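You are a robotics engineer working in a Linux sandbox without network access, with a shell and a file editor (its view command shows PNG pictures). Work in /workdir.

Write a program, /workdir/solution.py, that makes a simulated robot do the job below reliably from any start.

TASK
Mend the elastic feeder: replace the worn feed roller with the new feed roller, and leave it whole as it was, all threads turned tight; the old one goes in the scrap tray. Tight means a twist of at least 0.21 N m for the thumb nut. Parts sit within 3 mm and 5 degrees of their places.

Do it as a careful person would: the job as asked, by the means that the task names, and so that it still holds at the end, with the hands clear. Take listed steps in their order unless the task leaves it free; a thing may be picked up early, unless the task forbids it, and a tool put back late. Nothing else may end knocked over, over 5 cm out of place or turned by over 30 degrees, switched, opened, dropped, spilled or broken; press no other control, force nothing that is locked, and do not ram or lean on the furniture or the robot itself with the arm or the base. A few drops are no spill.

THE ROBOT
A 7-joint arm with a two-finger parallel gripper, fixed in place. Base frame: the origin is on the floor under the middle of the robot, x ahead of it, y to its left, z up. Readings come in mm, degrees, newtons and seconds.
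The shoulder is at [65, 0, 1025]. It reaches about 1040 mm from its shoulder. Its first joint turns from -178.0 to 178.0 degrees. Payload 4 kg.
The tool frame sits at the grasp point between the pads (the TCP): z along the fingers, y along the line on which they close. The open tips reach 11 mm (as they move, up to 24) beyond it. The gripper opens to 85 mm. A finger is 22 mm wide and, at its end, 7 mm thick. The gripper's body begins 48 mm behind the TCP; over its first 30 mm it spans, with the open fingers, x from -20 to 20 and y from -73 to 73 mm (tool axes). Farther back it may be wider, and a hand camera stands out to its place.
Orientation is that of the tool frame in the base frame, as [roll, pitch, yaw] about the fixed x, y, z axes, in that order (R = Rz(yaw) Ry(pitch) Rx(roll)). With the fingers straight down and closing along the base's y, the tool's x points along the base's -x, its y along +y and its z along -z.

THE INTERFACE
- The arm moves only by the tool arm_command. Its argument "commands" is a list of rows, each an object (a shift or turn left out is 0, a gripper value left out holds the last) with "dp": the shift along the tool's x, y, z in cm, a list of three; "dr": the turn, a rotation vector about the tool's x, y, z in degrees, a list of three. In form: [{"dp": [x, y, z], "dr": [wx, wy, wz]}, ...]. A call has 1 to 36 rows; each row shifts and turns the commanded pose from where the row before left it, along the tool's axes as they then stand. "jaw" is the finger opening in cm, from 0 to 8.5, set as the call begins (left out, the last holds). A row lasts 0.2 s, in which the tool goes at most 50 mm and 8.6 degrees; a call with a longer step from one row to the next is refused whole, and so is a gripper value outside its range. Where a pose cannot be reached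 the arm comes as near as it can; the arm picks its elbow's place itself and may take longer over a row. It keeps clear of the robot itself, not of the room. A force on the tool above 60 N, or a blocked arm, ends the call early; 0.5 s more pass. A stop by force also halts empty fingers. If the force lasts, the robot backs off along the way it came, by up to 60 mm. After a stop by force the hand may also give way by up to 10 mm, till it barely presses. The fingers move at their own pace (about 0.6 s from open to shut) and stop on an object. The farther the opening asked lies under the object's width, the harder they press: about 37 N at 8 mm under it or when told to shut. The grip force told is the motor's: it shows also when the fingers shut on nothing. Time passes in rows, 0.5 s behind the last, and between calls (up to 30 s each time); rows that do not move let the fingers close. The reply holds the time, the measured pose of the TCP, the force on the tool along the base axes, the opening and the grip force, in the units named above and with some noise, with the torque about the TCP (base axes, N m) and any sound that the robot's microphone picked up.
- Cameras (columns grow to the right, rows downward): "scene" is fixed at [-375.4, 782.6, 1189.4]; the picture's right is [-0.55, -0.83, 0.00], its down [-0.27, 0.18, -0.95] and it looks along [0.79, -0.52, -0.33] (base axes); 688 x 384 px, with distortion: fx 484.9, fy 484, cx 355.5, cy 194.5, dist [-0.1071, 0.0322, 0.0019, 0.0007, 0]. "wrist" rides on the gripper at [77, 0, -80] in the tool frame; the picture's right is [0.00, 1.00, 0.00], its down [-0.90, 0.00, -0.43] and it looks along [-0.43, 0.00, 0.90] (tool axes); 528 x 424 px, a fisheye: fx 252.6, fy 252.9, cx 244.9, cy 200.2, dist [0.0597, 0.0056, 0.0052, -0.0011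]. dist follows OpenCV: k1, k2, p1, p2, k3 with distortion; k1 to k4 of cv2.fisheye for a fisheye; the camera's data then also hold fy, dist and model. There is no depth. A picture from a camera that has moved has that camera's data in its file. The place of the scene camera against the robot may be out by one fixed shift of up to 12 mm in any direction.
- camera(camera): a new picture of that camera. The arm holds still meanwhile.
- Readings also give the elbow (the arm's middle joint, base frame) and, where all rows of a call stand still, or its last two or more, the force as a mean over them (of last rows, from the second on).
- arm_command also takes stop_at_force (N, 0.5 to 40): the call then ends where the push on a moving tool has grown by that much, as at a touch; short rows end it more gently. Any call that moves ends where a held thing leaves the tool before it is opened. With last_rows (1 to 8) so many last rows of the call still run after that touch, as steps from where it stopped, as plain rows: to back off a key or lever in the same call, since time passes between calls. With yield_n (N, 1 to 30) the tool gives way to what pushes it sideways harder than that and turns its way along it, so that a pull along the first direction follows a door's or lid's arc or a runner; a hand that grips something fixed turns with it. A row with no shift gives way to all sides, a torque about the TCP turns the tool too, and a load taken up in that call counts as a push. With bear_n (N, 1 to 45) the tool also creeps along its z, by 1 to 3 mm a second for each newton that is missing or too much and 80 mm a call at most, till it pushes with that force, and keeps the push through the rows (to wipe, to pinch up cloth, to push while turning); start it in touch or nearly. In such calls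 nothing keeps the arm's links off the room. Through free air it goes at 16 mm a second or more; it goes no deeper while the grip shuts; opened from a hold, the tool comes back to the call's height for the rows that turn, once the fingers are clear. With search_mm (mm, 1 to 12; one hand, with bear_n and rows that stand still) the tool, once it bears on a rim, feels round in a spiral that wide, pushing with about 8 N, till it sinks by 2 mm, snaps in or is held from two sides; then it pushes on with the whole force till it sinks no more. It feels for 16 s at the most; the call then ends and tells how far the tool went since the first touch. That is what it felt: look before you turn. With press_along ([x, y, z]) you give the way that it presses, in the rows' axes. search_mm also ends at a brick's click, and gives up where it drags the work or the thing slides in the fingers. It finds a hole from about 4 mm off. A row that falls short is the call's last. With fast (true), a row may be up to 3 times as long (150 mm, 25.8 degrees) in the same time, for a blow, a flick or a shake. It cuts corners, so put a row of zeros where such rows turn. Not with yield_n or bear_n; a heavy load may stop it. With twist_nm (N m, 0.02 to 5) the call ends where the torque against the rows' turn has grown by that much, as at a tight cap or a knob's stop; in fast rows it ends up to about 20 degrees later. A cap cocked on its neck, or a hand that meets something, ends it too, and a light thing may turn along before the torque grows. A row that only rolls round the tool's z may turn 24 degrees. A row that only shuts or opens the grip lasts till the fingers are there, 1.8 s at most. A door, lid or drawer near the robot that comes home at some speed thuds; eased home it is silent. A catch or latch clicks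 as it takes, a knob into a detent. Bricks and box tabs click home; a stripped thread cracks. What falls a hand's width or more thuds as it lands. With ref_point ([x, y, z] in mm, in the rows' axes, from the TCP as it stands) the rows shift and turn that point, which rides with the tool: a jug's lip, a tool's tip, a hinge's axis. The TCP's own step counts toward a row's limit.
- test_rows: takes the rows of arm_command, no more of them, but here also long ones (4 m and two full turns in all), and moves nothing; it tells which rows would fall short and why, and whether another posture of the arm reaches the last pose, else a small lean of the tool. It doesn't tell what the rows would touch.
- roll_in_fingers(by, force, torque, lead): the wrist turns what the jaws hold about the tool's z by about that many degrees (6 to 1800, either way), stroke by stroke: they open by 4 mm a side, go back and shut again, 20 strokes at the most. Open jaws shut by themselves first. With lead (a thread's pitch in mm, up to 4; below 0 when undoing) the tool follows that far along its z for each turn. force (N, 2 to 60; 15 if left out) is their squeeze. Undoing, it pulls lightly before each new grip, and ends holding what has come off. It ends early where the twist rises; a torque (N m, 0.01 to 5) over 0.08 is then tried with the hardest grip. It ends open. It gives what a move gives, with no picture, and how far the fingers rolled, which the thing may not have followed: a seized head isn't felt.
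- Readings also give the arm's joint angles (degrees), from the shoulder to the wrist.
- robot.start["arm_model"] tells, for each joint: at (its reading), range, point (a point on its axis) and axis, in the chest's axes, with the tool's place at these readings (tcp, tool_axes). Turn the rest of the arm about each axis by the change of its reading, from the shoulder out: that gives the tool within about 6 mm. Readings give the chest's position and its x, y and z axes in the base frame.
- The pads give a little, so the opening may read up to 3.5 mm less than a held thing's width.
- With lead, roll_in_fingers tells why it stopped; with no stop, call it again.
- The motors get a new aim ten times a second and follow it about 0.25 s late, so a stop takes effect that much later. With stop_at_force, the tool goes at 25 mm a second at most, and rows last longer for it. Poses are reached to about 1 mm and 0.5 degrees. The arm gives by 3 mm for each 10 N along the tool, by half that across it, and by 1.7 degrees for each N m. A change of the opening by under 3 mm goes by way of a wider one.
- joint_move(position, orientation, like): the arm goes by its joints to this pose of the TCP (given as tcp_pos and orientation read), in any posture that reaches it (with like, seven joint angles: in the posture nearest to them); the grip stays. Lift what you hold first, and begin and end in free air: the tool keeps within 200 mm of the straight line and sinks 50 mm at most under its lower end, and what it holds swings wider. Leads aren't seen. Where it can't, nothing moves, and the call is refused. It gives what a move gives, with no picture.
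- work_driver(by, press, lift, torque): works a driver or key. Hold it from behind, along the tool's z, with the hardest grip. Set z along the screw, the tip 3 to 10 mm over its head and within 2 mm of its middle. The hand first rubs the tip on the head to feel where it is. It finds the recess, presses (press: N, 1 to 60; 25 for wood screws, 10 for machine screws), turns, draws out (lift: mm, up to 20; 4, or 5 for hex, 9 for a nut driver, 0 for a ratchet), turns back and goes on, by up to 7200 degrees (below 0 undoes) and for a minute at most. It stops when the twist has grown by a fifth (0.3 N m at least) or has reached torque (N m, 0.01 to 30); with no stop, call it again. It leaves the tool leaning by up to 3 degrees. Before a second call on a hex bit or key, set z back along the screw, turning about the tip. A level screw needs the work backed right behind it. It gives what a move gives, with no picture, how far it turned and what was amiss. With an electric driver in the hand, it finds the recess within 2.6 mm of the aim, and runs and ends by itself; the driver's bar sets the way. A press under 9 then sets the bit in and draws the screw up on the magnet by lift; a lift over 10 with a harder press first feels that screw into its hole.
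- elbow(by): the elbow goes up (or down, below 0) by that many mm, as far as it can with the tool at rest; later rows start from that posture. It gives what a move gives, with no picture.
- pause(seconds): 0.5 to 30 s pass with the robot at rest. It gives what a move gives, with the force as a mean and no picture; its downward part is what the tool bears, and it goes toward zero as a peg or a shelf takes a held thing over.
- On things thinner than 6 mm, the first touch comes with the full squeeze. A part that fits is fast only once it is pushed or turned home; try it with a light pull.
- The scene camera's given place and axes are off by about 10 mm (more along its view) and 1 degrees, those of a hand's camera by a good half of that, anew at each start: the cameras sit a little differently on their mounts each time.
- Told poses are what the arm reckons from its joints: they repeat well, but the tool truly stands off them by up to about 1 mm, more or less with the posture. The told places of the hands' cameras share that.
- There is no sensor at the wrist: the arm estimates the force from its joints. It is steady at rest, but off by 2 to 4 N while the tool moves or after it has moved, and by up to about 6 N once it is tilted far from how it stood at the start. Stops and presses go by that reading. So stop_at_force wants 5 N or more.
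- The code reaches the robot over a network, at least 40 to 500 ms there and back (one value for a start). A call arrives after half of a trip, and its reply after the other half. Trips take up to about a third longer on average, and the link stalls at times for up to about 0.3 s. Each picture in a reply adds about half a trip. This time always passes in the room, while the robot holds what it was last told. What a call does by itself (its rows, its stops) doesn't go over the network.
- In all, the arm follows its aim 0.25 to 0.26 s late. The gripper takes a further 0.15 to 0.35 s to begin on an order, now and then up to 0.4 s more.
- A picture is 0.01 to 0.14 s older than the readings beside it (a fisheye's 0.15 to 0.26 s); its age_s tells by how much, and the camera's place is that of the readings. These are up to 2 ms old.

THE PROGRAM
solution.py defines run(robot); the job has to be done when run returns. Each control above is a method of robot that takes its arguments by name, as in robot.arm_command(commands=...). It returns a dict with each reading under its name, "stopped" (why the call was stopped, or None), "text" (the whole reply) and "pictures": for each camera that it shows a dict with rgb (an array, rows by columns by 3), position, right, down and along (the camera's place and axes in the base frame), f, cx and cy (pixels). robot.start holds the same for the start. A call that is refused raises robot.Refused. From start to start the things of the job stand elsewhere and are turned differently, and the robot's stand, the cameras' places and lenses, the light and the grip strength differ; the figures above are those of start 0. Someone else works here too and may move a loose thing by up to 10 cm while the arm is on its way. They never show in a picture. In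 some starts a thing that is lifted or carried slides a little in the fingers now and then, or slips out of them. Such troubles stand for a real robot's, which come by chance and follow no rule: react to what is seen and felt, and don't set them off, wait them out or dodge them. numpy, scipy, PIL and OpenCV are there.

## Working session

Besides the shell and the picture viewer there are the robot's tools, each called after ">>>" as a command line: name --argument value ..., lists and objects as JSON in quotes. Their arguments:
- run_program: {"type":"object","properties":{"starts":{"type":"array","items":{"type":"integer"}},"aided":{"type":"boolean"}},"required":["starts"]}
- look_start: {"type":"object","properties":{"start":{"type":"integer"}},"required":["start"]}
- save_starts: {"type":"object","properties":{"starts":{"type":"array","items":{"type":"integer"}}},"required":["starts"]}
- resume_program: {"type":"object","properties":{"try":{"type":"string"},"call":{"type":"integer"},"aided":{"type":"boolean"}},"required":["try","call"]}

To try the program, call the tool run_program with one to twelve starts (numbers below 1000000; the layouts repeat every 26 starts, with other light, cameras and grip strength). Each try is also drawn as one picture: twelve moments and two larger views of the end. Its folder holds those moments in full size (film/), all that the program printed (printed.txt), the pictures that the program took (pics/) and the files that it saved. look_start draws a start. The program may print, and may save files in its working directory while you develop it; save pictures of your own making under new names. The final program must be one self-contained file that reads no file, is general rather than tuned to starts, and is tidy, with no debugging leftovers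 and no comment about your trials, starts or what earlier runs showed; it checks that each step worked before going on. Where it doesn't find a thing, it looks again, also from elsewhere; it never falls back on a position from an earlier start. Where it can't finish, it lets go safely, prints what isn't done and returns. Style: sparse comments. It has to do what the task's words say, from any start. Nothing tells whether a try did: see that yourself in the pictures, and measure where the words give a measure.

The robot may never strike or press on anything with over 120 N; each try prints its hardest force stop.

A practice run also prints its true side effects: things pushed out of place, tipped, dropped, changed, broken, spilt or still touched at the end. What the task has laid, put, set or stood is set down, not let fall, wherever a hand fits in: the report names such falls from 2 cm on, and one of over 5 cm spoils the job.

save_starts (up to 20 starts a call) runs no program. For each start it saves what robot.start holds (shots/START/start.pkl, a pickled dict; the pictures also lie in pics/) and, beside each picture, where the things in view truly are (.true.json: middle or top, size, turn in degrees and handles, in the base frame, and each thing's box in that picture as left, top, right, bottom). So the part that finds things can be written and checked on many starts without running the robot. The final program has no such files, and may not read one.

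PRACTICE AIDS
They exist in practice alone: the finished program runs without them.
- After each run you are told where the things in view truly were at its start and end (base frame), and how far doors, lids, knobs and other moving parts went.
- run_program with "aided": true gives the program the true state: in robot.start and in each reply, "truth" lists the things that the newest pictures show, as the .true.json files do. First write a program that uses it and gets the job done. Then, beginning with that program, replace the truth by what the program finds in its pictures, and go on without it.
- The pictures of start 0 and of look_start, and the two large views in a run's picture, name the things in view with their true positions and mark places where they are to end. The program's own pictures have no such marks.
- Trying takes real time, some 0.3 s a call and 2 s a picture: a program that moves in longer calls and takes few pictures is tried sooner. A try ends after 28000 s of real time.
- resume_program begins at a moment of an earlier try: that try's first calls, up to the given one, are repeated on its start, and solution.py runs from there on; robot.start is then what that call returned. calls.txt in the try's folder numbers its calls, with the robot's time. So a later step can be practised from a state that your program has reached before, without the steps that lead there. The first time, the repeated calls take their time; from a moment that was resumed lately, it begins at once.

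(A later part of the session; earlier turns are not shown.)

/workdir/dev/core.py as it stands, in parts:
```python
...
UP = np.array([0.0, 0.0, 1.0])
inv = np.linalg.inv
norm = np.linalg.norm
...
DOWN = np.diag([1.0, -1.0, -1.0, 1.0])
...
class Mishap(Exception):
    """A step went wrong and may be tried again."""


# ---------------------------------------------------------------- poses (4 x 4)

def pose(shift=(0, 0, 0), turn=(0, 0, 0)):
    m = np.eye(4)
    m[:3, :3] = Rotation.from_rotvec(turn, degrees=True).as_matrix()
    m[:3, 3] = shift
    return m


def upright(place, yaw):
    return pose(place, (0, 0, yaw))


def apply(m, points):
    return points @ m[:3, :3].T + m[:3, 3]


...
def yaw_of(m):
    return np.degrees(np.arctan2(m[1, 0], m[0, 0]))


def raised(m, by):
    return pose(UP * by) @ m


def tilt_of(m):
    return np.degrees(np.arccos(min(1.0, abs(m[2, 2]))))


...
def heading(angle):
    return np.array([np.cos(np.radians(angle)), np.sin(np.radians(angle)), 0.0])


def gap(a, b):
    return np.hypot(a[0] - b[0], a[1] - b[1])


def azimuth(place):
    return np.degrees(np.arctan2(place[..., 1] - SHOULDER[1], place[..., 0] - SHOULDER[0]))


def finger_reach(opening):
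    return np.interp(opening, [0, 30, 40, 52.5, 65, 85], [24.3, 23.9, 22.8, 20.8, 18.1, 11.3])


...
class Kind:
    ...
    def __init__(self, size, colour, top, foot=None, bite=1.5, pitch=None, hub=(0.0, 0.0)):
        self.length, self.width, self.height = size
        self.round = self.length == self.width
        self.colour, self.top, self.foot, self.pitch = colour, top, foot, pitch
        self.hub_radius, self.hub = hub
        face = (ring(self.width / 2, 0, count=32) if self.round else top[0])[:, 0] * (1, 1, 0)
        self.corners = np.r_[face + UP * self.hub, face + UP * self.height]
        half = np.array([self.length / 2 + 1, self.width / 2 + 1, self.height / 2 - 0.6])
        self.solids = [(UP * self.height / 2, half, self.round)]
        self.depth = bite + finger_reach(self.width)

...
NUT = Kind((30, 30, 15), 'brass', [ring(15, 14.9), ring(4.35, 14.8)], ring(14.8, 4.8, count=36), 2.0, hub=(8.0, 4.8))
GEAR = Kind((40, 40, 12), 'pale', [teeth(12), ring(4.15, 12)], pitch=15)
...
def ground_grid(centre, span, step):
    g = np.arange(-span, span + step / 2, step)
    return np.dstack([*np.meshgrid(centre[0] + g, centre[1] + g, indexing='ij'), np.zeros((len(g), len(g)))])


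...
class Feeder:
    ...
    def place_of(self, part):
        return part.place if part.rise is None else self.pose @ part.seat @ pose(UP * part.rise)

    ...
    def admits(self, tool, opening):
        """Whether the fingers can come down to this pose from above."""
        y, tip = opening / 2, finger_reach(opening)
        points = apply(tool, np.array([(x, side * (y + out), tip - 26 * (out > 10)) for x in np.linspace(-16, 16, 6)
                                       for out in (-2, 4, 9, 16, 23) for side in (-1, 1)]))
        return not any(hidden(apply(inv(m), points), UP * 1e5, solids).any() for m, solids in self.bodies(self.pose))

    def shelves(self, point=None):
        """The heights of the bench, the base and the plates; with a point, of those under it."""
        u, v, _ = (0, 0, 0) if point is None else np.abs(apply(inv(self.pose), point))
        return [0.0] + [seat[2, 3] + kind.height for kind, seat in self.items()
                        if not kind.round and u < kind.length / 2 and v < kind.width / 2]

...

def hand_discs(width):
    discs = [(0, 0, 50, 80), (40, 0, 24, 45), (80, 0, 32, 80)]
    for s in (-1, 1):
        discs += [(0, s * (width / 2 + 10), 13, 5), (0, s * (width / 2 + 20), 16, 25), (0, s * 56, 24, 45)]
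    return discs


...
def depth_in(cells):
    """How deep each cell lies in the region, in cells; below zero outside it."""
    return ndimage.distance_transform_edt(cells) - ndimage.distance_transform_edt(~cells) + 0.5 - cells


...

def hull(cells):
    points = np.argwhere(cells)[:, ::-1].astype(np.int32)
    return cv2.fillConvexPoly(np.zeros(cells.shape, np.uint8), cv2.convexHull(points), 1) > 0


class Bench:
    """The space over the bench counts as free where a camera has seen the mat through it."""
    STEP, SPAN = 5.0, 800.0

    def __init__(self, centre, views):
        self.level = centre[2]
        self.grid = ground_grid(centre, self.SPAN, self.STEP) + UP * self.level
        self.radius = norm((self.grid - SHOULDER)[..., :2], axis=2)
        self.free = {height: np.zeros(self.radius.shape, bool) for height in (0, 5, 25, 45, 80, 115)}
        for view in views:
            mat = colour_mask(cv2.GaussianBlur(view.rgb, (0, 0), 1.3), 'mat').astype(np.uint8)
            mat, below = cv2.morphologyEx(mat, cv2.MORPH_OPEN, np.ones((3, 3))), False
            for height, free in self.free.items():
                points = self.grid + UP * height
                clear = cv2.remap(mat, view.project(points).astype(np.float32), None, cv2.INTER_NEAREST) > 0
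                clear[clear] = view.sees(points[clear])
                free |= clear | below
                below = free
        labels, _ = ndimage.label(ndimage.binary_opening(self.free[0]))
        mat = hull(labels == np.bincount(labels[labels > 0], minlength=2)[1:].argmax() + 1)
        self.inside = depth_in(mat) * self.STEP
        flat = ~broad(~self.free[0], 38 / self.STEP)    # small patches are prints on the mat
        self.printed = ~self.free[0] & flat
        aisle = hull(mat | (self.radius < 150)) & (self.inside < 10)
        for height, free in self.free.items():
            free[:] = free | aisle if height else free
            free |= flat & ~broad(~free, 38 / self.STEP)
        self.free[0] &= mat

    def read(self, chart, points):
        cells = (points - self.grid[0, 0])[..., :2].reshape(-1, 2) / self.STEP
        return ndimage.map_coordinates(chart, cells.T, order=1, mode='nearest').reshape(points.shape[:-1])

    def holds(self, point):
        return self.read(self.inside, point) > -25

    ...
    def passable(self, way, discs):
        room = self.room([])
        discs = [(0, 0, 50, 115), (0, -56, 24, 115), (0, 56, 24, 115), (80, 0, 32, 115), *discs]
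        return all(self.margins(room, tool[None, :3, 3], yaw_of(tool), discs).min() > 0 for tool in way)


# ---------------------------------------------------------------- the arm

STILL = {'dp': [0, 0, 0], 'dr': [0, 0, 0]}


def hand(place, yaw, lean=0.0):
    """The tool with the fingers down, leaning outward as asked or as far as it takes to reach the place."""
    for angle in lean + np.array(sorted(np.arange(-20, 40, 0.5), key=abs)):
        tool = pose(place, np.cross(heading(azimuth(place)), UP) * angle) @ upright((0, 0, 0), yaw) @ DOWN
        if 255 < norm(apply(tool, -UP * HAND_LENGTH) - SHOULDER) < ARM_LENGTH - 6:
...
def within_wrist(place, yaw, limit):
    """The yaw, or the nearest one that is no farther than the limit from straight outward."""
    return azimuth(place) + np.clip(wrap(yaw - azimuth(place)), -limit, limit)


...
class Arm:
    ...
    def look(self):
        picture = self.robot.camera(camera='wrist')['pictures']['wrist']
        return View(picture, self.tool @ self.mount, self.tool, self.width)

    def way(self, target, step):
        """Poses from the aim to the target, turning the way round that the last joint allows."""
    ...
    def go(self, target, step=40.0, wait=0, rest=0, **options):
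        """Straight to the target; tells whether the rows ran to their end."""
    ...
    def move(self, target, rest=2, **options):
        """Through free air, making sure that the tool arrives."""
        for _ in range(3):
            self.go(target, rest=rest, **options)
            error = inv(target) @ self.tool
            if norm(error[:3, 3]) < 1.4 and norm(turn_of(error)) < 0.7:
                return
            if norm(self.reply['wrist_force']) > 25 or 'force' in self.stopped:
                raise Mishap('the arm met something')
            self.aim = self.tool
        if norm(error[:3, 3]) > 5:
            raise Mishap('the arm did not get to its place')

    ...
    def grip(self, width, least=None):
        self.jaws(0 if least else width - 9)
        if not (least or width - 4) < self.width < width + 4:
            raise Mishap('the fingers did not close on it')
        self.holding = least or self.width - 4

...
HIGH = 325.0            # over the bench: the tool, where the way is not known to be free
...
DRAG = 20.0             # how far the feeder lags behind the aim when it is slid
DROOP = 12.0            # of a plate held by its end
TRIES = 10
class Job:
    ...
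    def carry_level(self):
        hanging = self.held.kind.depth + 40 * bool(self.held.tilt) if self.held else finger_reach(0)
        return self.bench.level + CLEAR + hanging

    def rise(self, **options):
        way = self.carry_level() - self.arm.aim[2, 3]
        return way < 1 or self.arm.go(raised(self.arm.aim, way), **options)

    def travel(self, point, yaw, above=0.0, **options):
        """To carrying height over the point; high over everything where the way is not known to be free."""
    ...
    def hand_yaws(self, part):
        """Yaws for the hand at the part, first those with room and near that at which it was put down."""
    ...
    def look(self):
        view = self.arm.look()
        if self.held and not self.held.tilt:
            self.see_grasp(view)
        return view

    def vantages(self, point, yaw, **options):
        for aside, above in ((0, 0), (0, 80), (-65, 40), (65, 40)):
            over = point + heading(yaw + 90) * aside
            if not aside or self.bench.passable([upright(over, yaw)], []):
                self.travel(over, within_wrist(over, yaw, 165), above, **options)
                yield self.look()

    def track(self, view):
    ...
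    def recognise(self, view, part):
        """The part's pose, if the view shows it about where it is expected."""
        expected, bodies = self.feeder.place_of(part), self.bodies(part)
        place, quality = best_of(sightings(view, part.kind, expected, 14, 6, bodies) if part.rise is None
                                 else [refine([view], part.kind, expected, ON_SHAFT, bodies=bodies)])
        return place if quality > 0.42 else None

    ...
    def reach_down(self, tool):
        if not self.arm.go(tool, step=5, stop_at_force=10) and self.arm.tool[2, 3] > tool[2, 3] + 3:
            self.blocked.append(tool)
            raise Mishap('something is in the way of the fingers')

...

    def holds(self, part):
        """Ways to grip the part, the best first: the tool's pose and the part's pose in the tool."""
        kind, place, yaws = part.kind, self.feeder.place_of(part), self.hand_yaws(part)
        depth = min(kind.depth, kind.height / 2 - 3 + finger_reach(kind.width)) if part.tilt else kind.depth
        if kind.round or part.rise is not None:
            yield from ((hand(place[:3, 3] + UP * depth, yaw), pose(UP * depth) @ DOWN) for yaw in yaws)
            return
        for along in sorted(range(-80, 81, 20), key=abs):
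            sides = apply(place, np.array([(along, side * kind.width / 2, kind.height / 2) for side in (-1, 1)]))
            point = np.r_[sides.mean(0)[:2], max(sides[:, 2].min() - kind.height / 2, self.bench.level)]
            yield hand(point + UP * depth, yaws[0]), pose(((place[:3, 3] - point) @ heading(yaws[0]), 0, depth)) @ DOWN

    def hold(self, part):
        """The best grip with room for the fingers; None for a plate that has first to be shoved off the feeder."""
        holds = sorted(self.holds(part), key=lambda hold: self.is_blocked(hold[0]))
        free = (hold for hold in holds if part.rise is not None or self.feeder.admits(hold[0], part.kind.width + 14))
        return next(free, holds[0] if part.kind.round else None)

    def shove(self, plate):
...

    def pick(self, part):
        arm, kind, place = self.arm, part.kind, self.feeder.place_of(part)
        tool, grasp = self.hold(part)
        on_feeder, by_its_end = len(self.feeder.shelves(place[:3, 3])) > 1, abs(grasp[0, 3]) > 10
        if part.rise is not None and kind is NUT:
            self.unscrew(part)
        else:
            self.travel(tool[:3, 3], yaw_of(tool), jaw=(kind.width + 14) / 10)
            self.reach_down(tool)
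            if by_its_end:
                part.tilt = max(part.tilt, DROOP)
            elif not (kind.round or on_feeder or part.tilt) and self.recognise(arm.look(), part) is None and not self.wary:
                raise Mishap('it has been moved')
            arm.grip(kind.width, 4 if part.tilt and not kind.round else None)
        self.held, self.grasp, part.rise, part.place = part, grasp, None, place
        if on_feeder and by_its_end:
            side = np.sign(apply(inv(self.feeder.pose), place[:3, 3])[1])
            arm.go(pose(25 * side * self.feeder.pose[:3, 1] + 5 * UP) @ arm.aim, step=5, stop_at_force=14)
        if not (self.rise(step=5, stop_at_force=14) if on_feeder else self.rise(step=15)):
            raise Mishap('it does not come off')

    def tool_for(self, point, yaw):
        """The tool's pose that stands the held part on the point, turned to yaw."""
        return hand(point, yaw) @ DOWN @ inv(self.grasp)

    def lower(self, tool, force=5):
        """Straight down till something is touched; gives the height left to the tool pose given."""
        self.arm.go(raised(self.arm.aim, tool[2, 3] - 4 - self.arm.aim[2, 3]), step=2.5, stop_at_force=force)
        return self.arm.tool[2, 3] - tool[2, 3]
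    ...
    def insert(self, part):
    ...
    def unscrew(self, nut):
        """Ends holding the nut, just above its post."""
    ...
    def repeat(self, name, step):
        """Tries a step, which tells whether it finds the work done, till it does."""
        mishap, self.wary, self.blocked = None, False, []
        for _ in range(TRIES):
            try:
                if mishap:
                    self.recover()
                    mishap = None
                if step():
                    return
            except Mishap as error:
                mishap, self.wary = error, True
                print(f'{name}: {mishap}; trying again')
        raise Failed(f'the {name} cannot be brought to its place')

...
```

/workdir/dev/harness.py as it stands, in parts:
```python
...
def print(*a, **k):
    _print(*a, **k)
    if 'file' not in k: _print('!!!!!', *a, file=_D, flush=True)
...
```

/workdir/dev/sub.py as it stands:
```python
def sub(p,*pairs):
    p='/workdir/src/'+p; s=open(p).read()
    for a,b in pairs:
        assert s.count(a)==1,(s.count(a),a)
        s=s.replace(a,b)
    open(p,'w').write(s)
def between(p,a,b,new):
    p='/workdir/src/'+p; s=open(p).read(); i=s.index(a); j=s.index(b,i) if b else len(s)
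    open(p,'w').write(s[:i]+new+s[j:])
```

View /workdir/dev/m.png

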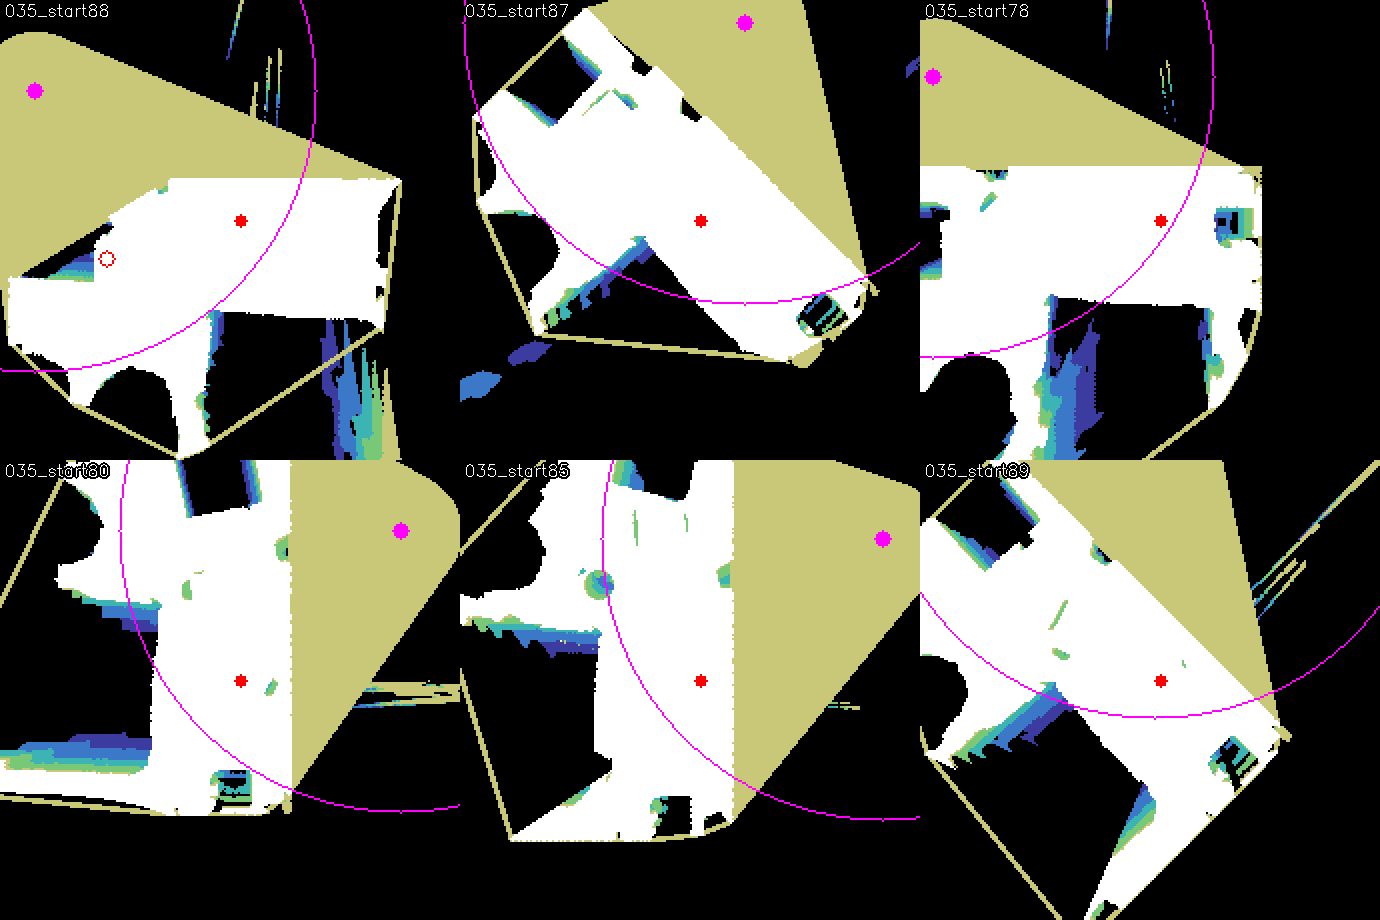

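```bash
cd /workdir; cat > /tmp/e5.py <<'EOF'
import sys; sys.path.insert(0,'/workdir/dev')
from sub import *
sub('d_bench.py',
('''def hull(cells):
    points = np.argwhere(cells)[:, ::-1].astype(np.int32)
    return cv2.fillConvexPoly(np.zeros(cells.shape, np.uint8), cv2.convexHull(points), 1) > 0
''','''def hull(cells, square=False):
    points = np.argwhere(cells)[:, ::-1].astype(np.int32)
    outline = cv2.boxPoints(cv2.minAreaRect(points)).astype(np.int32) if square else cv2.convexHull(points)
    return cv2.fillConvexPoly(np.zeros(cells.shape, np.uint8), outline, 1) > 0
'''),
('''    """The space over the bench counts as free where a camera has seen the mat through it."""''',
'''    """The space over the bench counts as free where a camera has seen the mat through it; higher up, only over the mat."""'''),
('for height in (0, 5, 25, 45, 80, 115)}','for height in (0, 5, 25, 45, 80)}'),
('''        aisle = hull(mat | (self.radius < 150)) & (self.inside < 10)
''','''        aisle = hull(mat | (self.radius < 150)) & (depth_in(hull(mat, square=True)) < 4)
        self.free[115] = self.free[0].copy()
'''),
('''

def hand_discs(width):''','''UPPER_HAND = [(0, 0, 55, 115), (0, -56, 24, 115), (0, 56, 24, 115), (80, 0, 32, 115)]


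def hand_discs(width):'''),
('''        room = self.room([])
        discs = [(0, 0, 50, 115), (0, -56, 24, 115), (0, 56, 24, 115), (80, 0, 32, 115), *discs]
        return all(self.margins(room, tool[None, :3, 3], yaw_of(tool), discs).min() > 0 for tool in way)
''','''        room = self.room([])
        return all(self.margins(room, tool[None, :3, 3], yaw_of(tool), UPPER_HAND + discs).min() > 0 for tool in way)

    def open_near(self, point, yaw):
        """The nearest point over which the hand has room at carrying height."""
        points = point + ground_grid((0, 0), 140, 10).reshape(-1, 3)
        margins = self.margins(self.room([]), points, yaw, UPPER_HAND).min(0)
        return points[np.argmin(norm(points - point, axis=1) + 20 * np.maximum(3 - margins, 0))]

    def way_out(self, point):
        """The direction from the point in which the most room is to be found higher up."""
        room, angles = self.room([])[115], np.arange(-150, 151, 15) + azimuth(point)
        return max(angles, key=lambda angle: self.read(room, point + np.outer([20, 40, 60], heading(angle))).sum())
'''))
sub('c_feeder.py',('''tip - 26 * (out > 10)) for x in np.linspace(-16, 16, 6)
                                       for out in (-2, 4, 9, 16, 23)''','''tip - 26 * (out > 12)) for x in np.linspace(-16, 16, 6)
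                                       for out in (-2, 5, 12, 18, 24)'''))
sub('g_job.py',('''            over = point + heading(yaw + 90) * aside
            if not aside or self.bench.passable([upright(over, yaw)], []):
                self.travel(over, within_wrist(over, yaw, 165), above, **options)
                yield self.look()
''','''            over = self.bench.open_near(point + heading(yaw + 90) * aside, yaw)
            self.travel(over, within_wrist(over, yaw, 165), above, **options)
            yield self.look()
'''),
('''            self.blocked.append(tool)
''',''),
('''                mishap, self.wary = error, True
''','''                mishap, self.wary = error, True
                self.blocked += [self.arm.tool] if isinstance(error, Blocked) else []
'''),
("raise Mishap('something is in the way of the fingers')","raise Blocked('something is in the way of the hand')"))
sub('e_arm.py',("raise Mishap('the arm met something')","raise Blocked('the arm met something')"))
sub('a_geometry.py',('''    """A step went wrong and may be tried again."""
''','''    """A step went wrong and may be tried again."""


class Blocked(Mishap):
    """The hand was stopped on its way."""
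'''))
between('g_job.py','    def holds(','    def hold(','''    def holds(self, part):
        """Ways to grip the part, the best first: the tool's pose and the part's pose in the tool."""
        kind, place, yaws = part.kind, self.feeder.place_of(part), self.hand_yaws(part)
        depth = min(kind.depth, kind.height / 2 - 3 + finger_reach(kind.width)) if part.tilt else kind.depth
        beside_tall = any(gap(old[:3, 3], place[:3, 3]) < 12 and old[2, 3] > place[2, 3] + 70 for old in self.blocked)
        if kind.round and part.rise is None and not part.tilt and beside_tall:
            stand = upright(place[:3, 3], self.bench.way_out(place[:3, 3]))
            grasp = DOWN @ pose(-UP * finger_reach(kind.width)) @ pose(turn=(0, -22, 0)) @ pose(-UP * (kind.bite + 4))
            yield stand @ inv(grasp), grasp
        if kind.round or part.rise is not None:
            yield from ((hand(place[:3, 3] + UP * depth, yaw), pose(UP * depth) @ DOWN) for yaw in yaws)
            return
        for along in (0, *np.ravel([(-d, d) for d in ((80, 60, 40, 20) if self.blocked else (20, 40, 60, 80))])):
            sides = apply(place, np.array([(along, side * kind.width / 2, kind.height / 2) for side in (-1, 1)]))
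            point = np.r_[sides.mean(0)[:2], max(sides[:, 2].min() - kind.height / 2, self.bench.level)]
            yield hand(point + UP * depth, yaws[0]), pose(((place[:3, 3] - point) @ heading(yaws[0]), 0, depth)) @ DOWN

''')
between('g_job.py','    def pick(','    def tool_for(','''    def pick(self, part):
        arm, kind, place = self.arm, part.kind, self.feeder.place_of(part)
        tool, grasp = self.hold(part)
        on_feeder, leaning = len(self.feeder.shelves(place[:3, 3])) > 1, tilt_of(grasp) > 1
        by_its_end = not kind.round and abs(grasp[0, 3]) > 10
        high = raised(tool, self.bench.level + HIGH - tool[2, 3])
        if part.rise is not None and kind is NUT:
            self.unscrew(part)
        else:
            self.travel(tool[:3, 3], yaw_of(tool), leaning * (high[2, 3] - self.carry_level()), jaw=(kind.width + 14) / 10)
            if leaning:
                arm.move(high)
            self.reach_down(tool)
            if by_its_end or leaning:
                part.tilt = max(part.tilt, ASKEW)
            elif not (kind.round or on_feeder or self.wary) and self.recognise(arm.look(), part) is None:
                raise Mishap('it has been moved')
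            arm.grip(kind.width, 4 if part.tilt and not kind.round else None)
        self.held, self.grasp, part.rise, part.place = part, grasp, None, place
        if leaning:
            arm.go(high, step=15)
        elif on_feeder and by_its_end:
            side = np.sign(apply(inv(self.feeder.pose), place[:3, 3])[1])
            arm.go(pose(25 * side * self.feeder.pose[:3, 1] + 5 * UP) @ arm.aim, step=5, stop_at_force=14)
        if not (self.rise(step=5, stop_at_force=14) if on_feeder else self.rise(step=15)):
            raise Mishap('it does not come off')

''')
sub('g_job.py',('DROOP = 12.0            # of a plate held by its end','ASKEW = 12.0            # the tilt reckoned for a part in a makeshift grip'))
sub('a_geometry.py',('''        self.depth = bite + finger_reach(self.width)''','''        self.bite, self.depth = bite, bite + finger_reach(self.width)'''))
EOF
python /tmp/e5.py; python dev/build.py; cd dev; python - <<'EOF'
from core import *
np.set_printoptions(precision=2,suppress=True)
kind=GEAR; grasp = DOWN @ pose(-UP * finger_reach(kind.width)) @ pose(turn=(0, -22, 0)) @ pose(-UP * (kind.bite + 4))
t=inv(grasp); print(t, apply(t,np.array([[0,0,finger_reach(40)],[11,0,finger_reach(40)],[77,0,-80],[0,0,-200]])), tilt_of(grasp))
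print(pose(UP*kind.depth)@DOWN, DOWN@pose(-UP*kind.depth))
EOF
```

```text
[[ 0.93  0.   -0.37  8.54]
 [-0.   -1.   -0.   -0.  ]
 [-0.37 -0.   -0.93 26.64]
 [ 0.    0.    0.    1.  ]] [[  0.     0.     5.5 ]
 [ 10.2    0.     1.38]
 [109.9    0.    71.97]
 [ 83.46   0.   212.08]] 21.999999999999996
[[ 1.   0.   0.   0. ]
 [ 0.  -1.   0.   0. ]
 [ 0.   0.  -1.  24.3]
 [ 0.   0.   0.   1. ]] [[ 1.   0.   0.   0. ]
 [ 0.  -1.   0.   0. ]
 [ 0.   0.  -1.  24.3]
 [ 0.   0.   0.   1. ]]
```

```bash
cd /workdir; ls; wc -l src/*.py; ls dev; ls runs | tail -20
```

```text
dev
pics
runs
shots
solution.py
src
start0
  184 src/a_geometry.py
  319 src/b_vision.py
  111 src/c_feeder.py
  146 src/d_bench.py
  145 src/e_arm.py
  121 src/f_setup.py
  618 src/g_job.py
 1644 total
build.py
case_multi.txt
case_pdrop.txt
cols.py
core.py
ctx.sh
dims.py
dims2.py
dims3.py
dv.py
harness.py
lib0.py
lib1.py
lib2.py
lm.py
m.png
m1.png
m2.png
map.py
map0.py
mkprep.py
mont.py
ortho.py
pics.py
prep.pkl
reach.py
sc0.png
sc1.png
sc2.png
src_014
src_028
story.sh
sub.py
summ.py
t_acq.py
t_col.py
t_elb.py
t_exam.py
t_hold.py
t_hold2.py
t_hold3.py
t_inv.py
t_inv2.py
t_loc.py
t_map.py
t_plan.py
t_ramp.py
t_seat.py
t_surv.py
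t_trk.py
t_tum.py
t_wb.py
tum.py
v0.py
wr0.png
wr1.png
wr2.png
x_drag.py
x_drop.py
x_end.py
x_multi.py
x_pdrop.py
x_prep.py
x_slide.py
x_tumble.py
021_start4
022_start6
023_start6
024_start6
025_start6
026_start6
027_start6
028_start6
029_start6
030_start6
031_start6
032_start6
033_start34
034_start34
035_start78
035_start80
035_start85
035_start87
035_start88
035_start89
```

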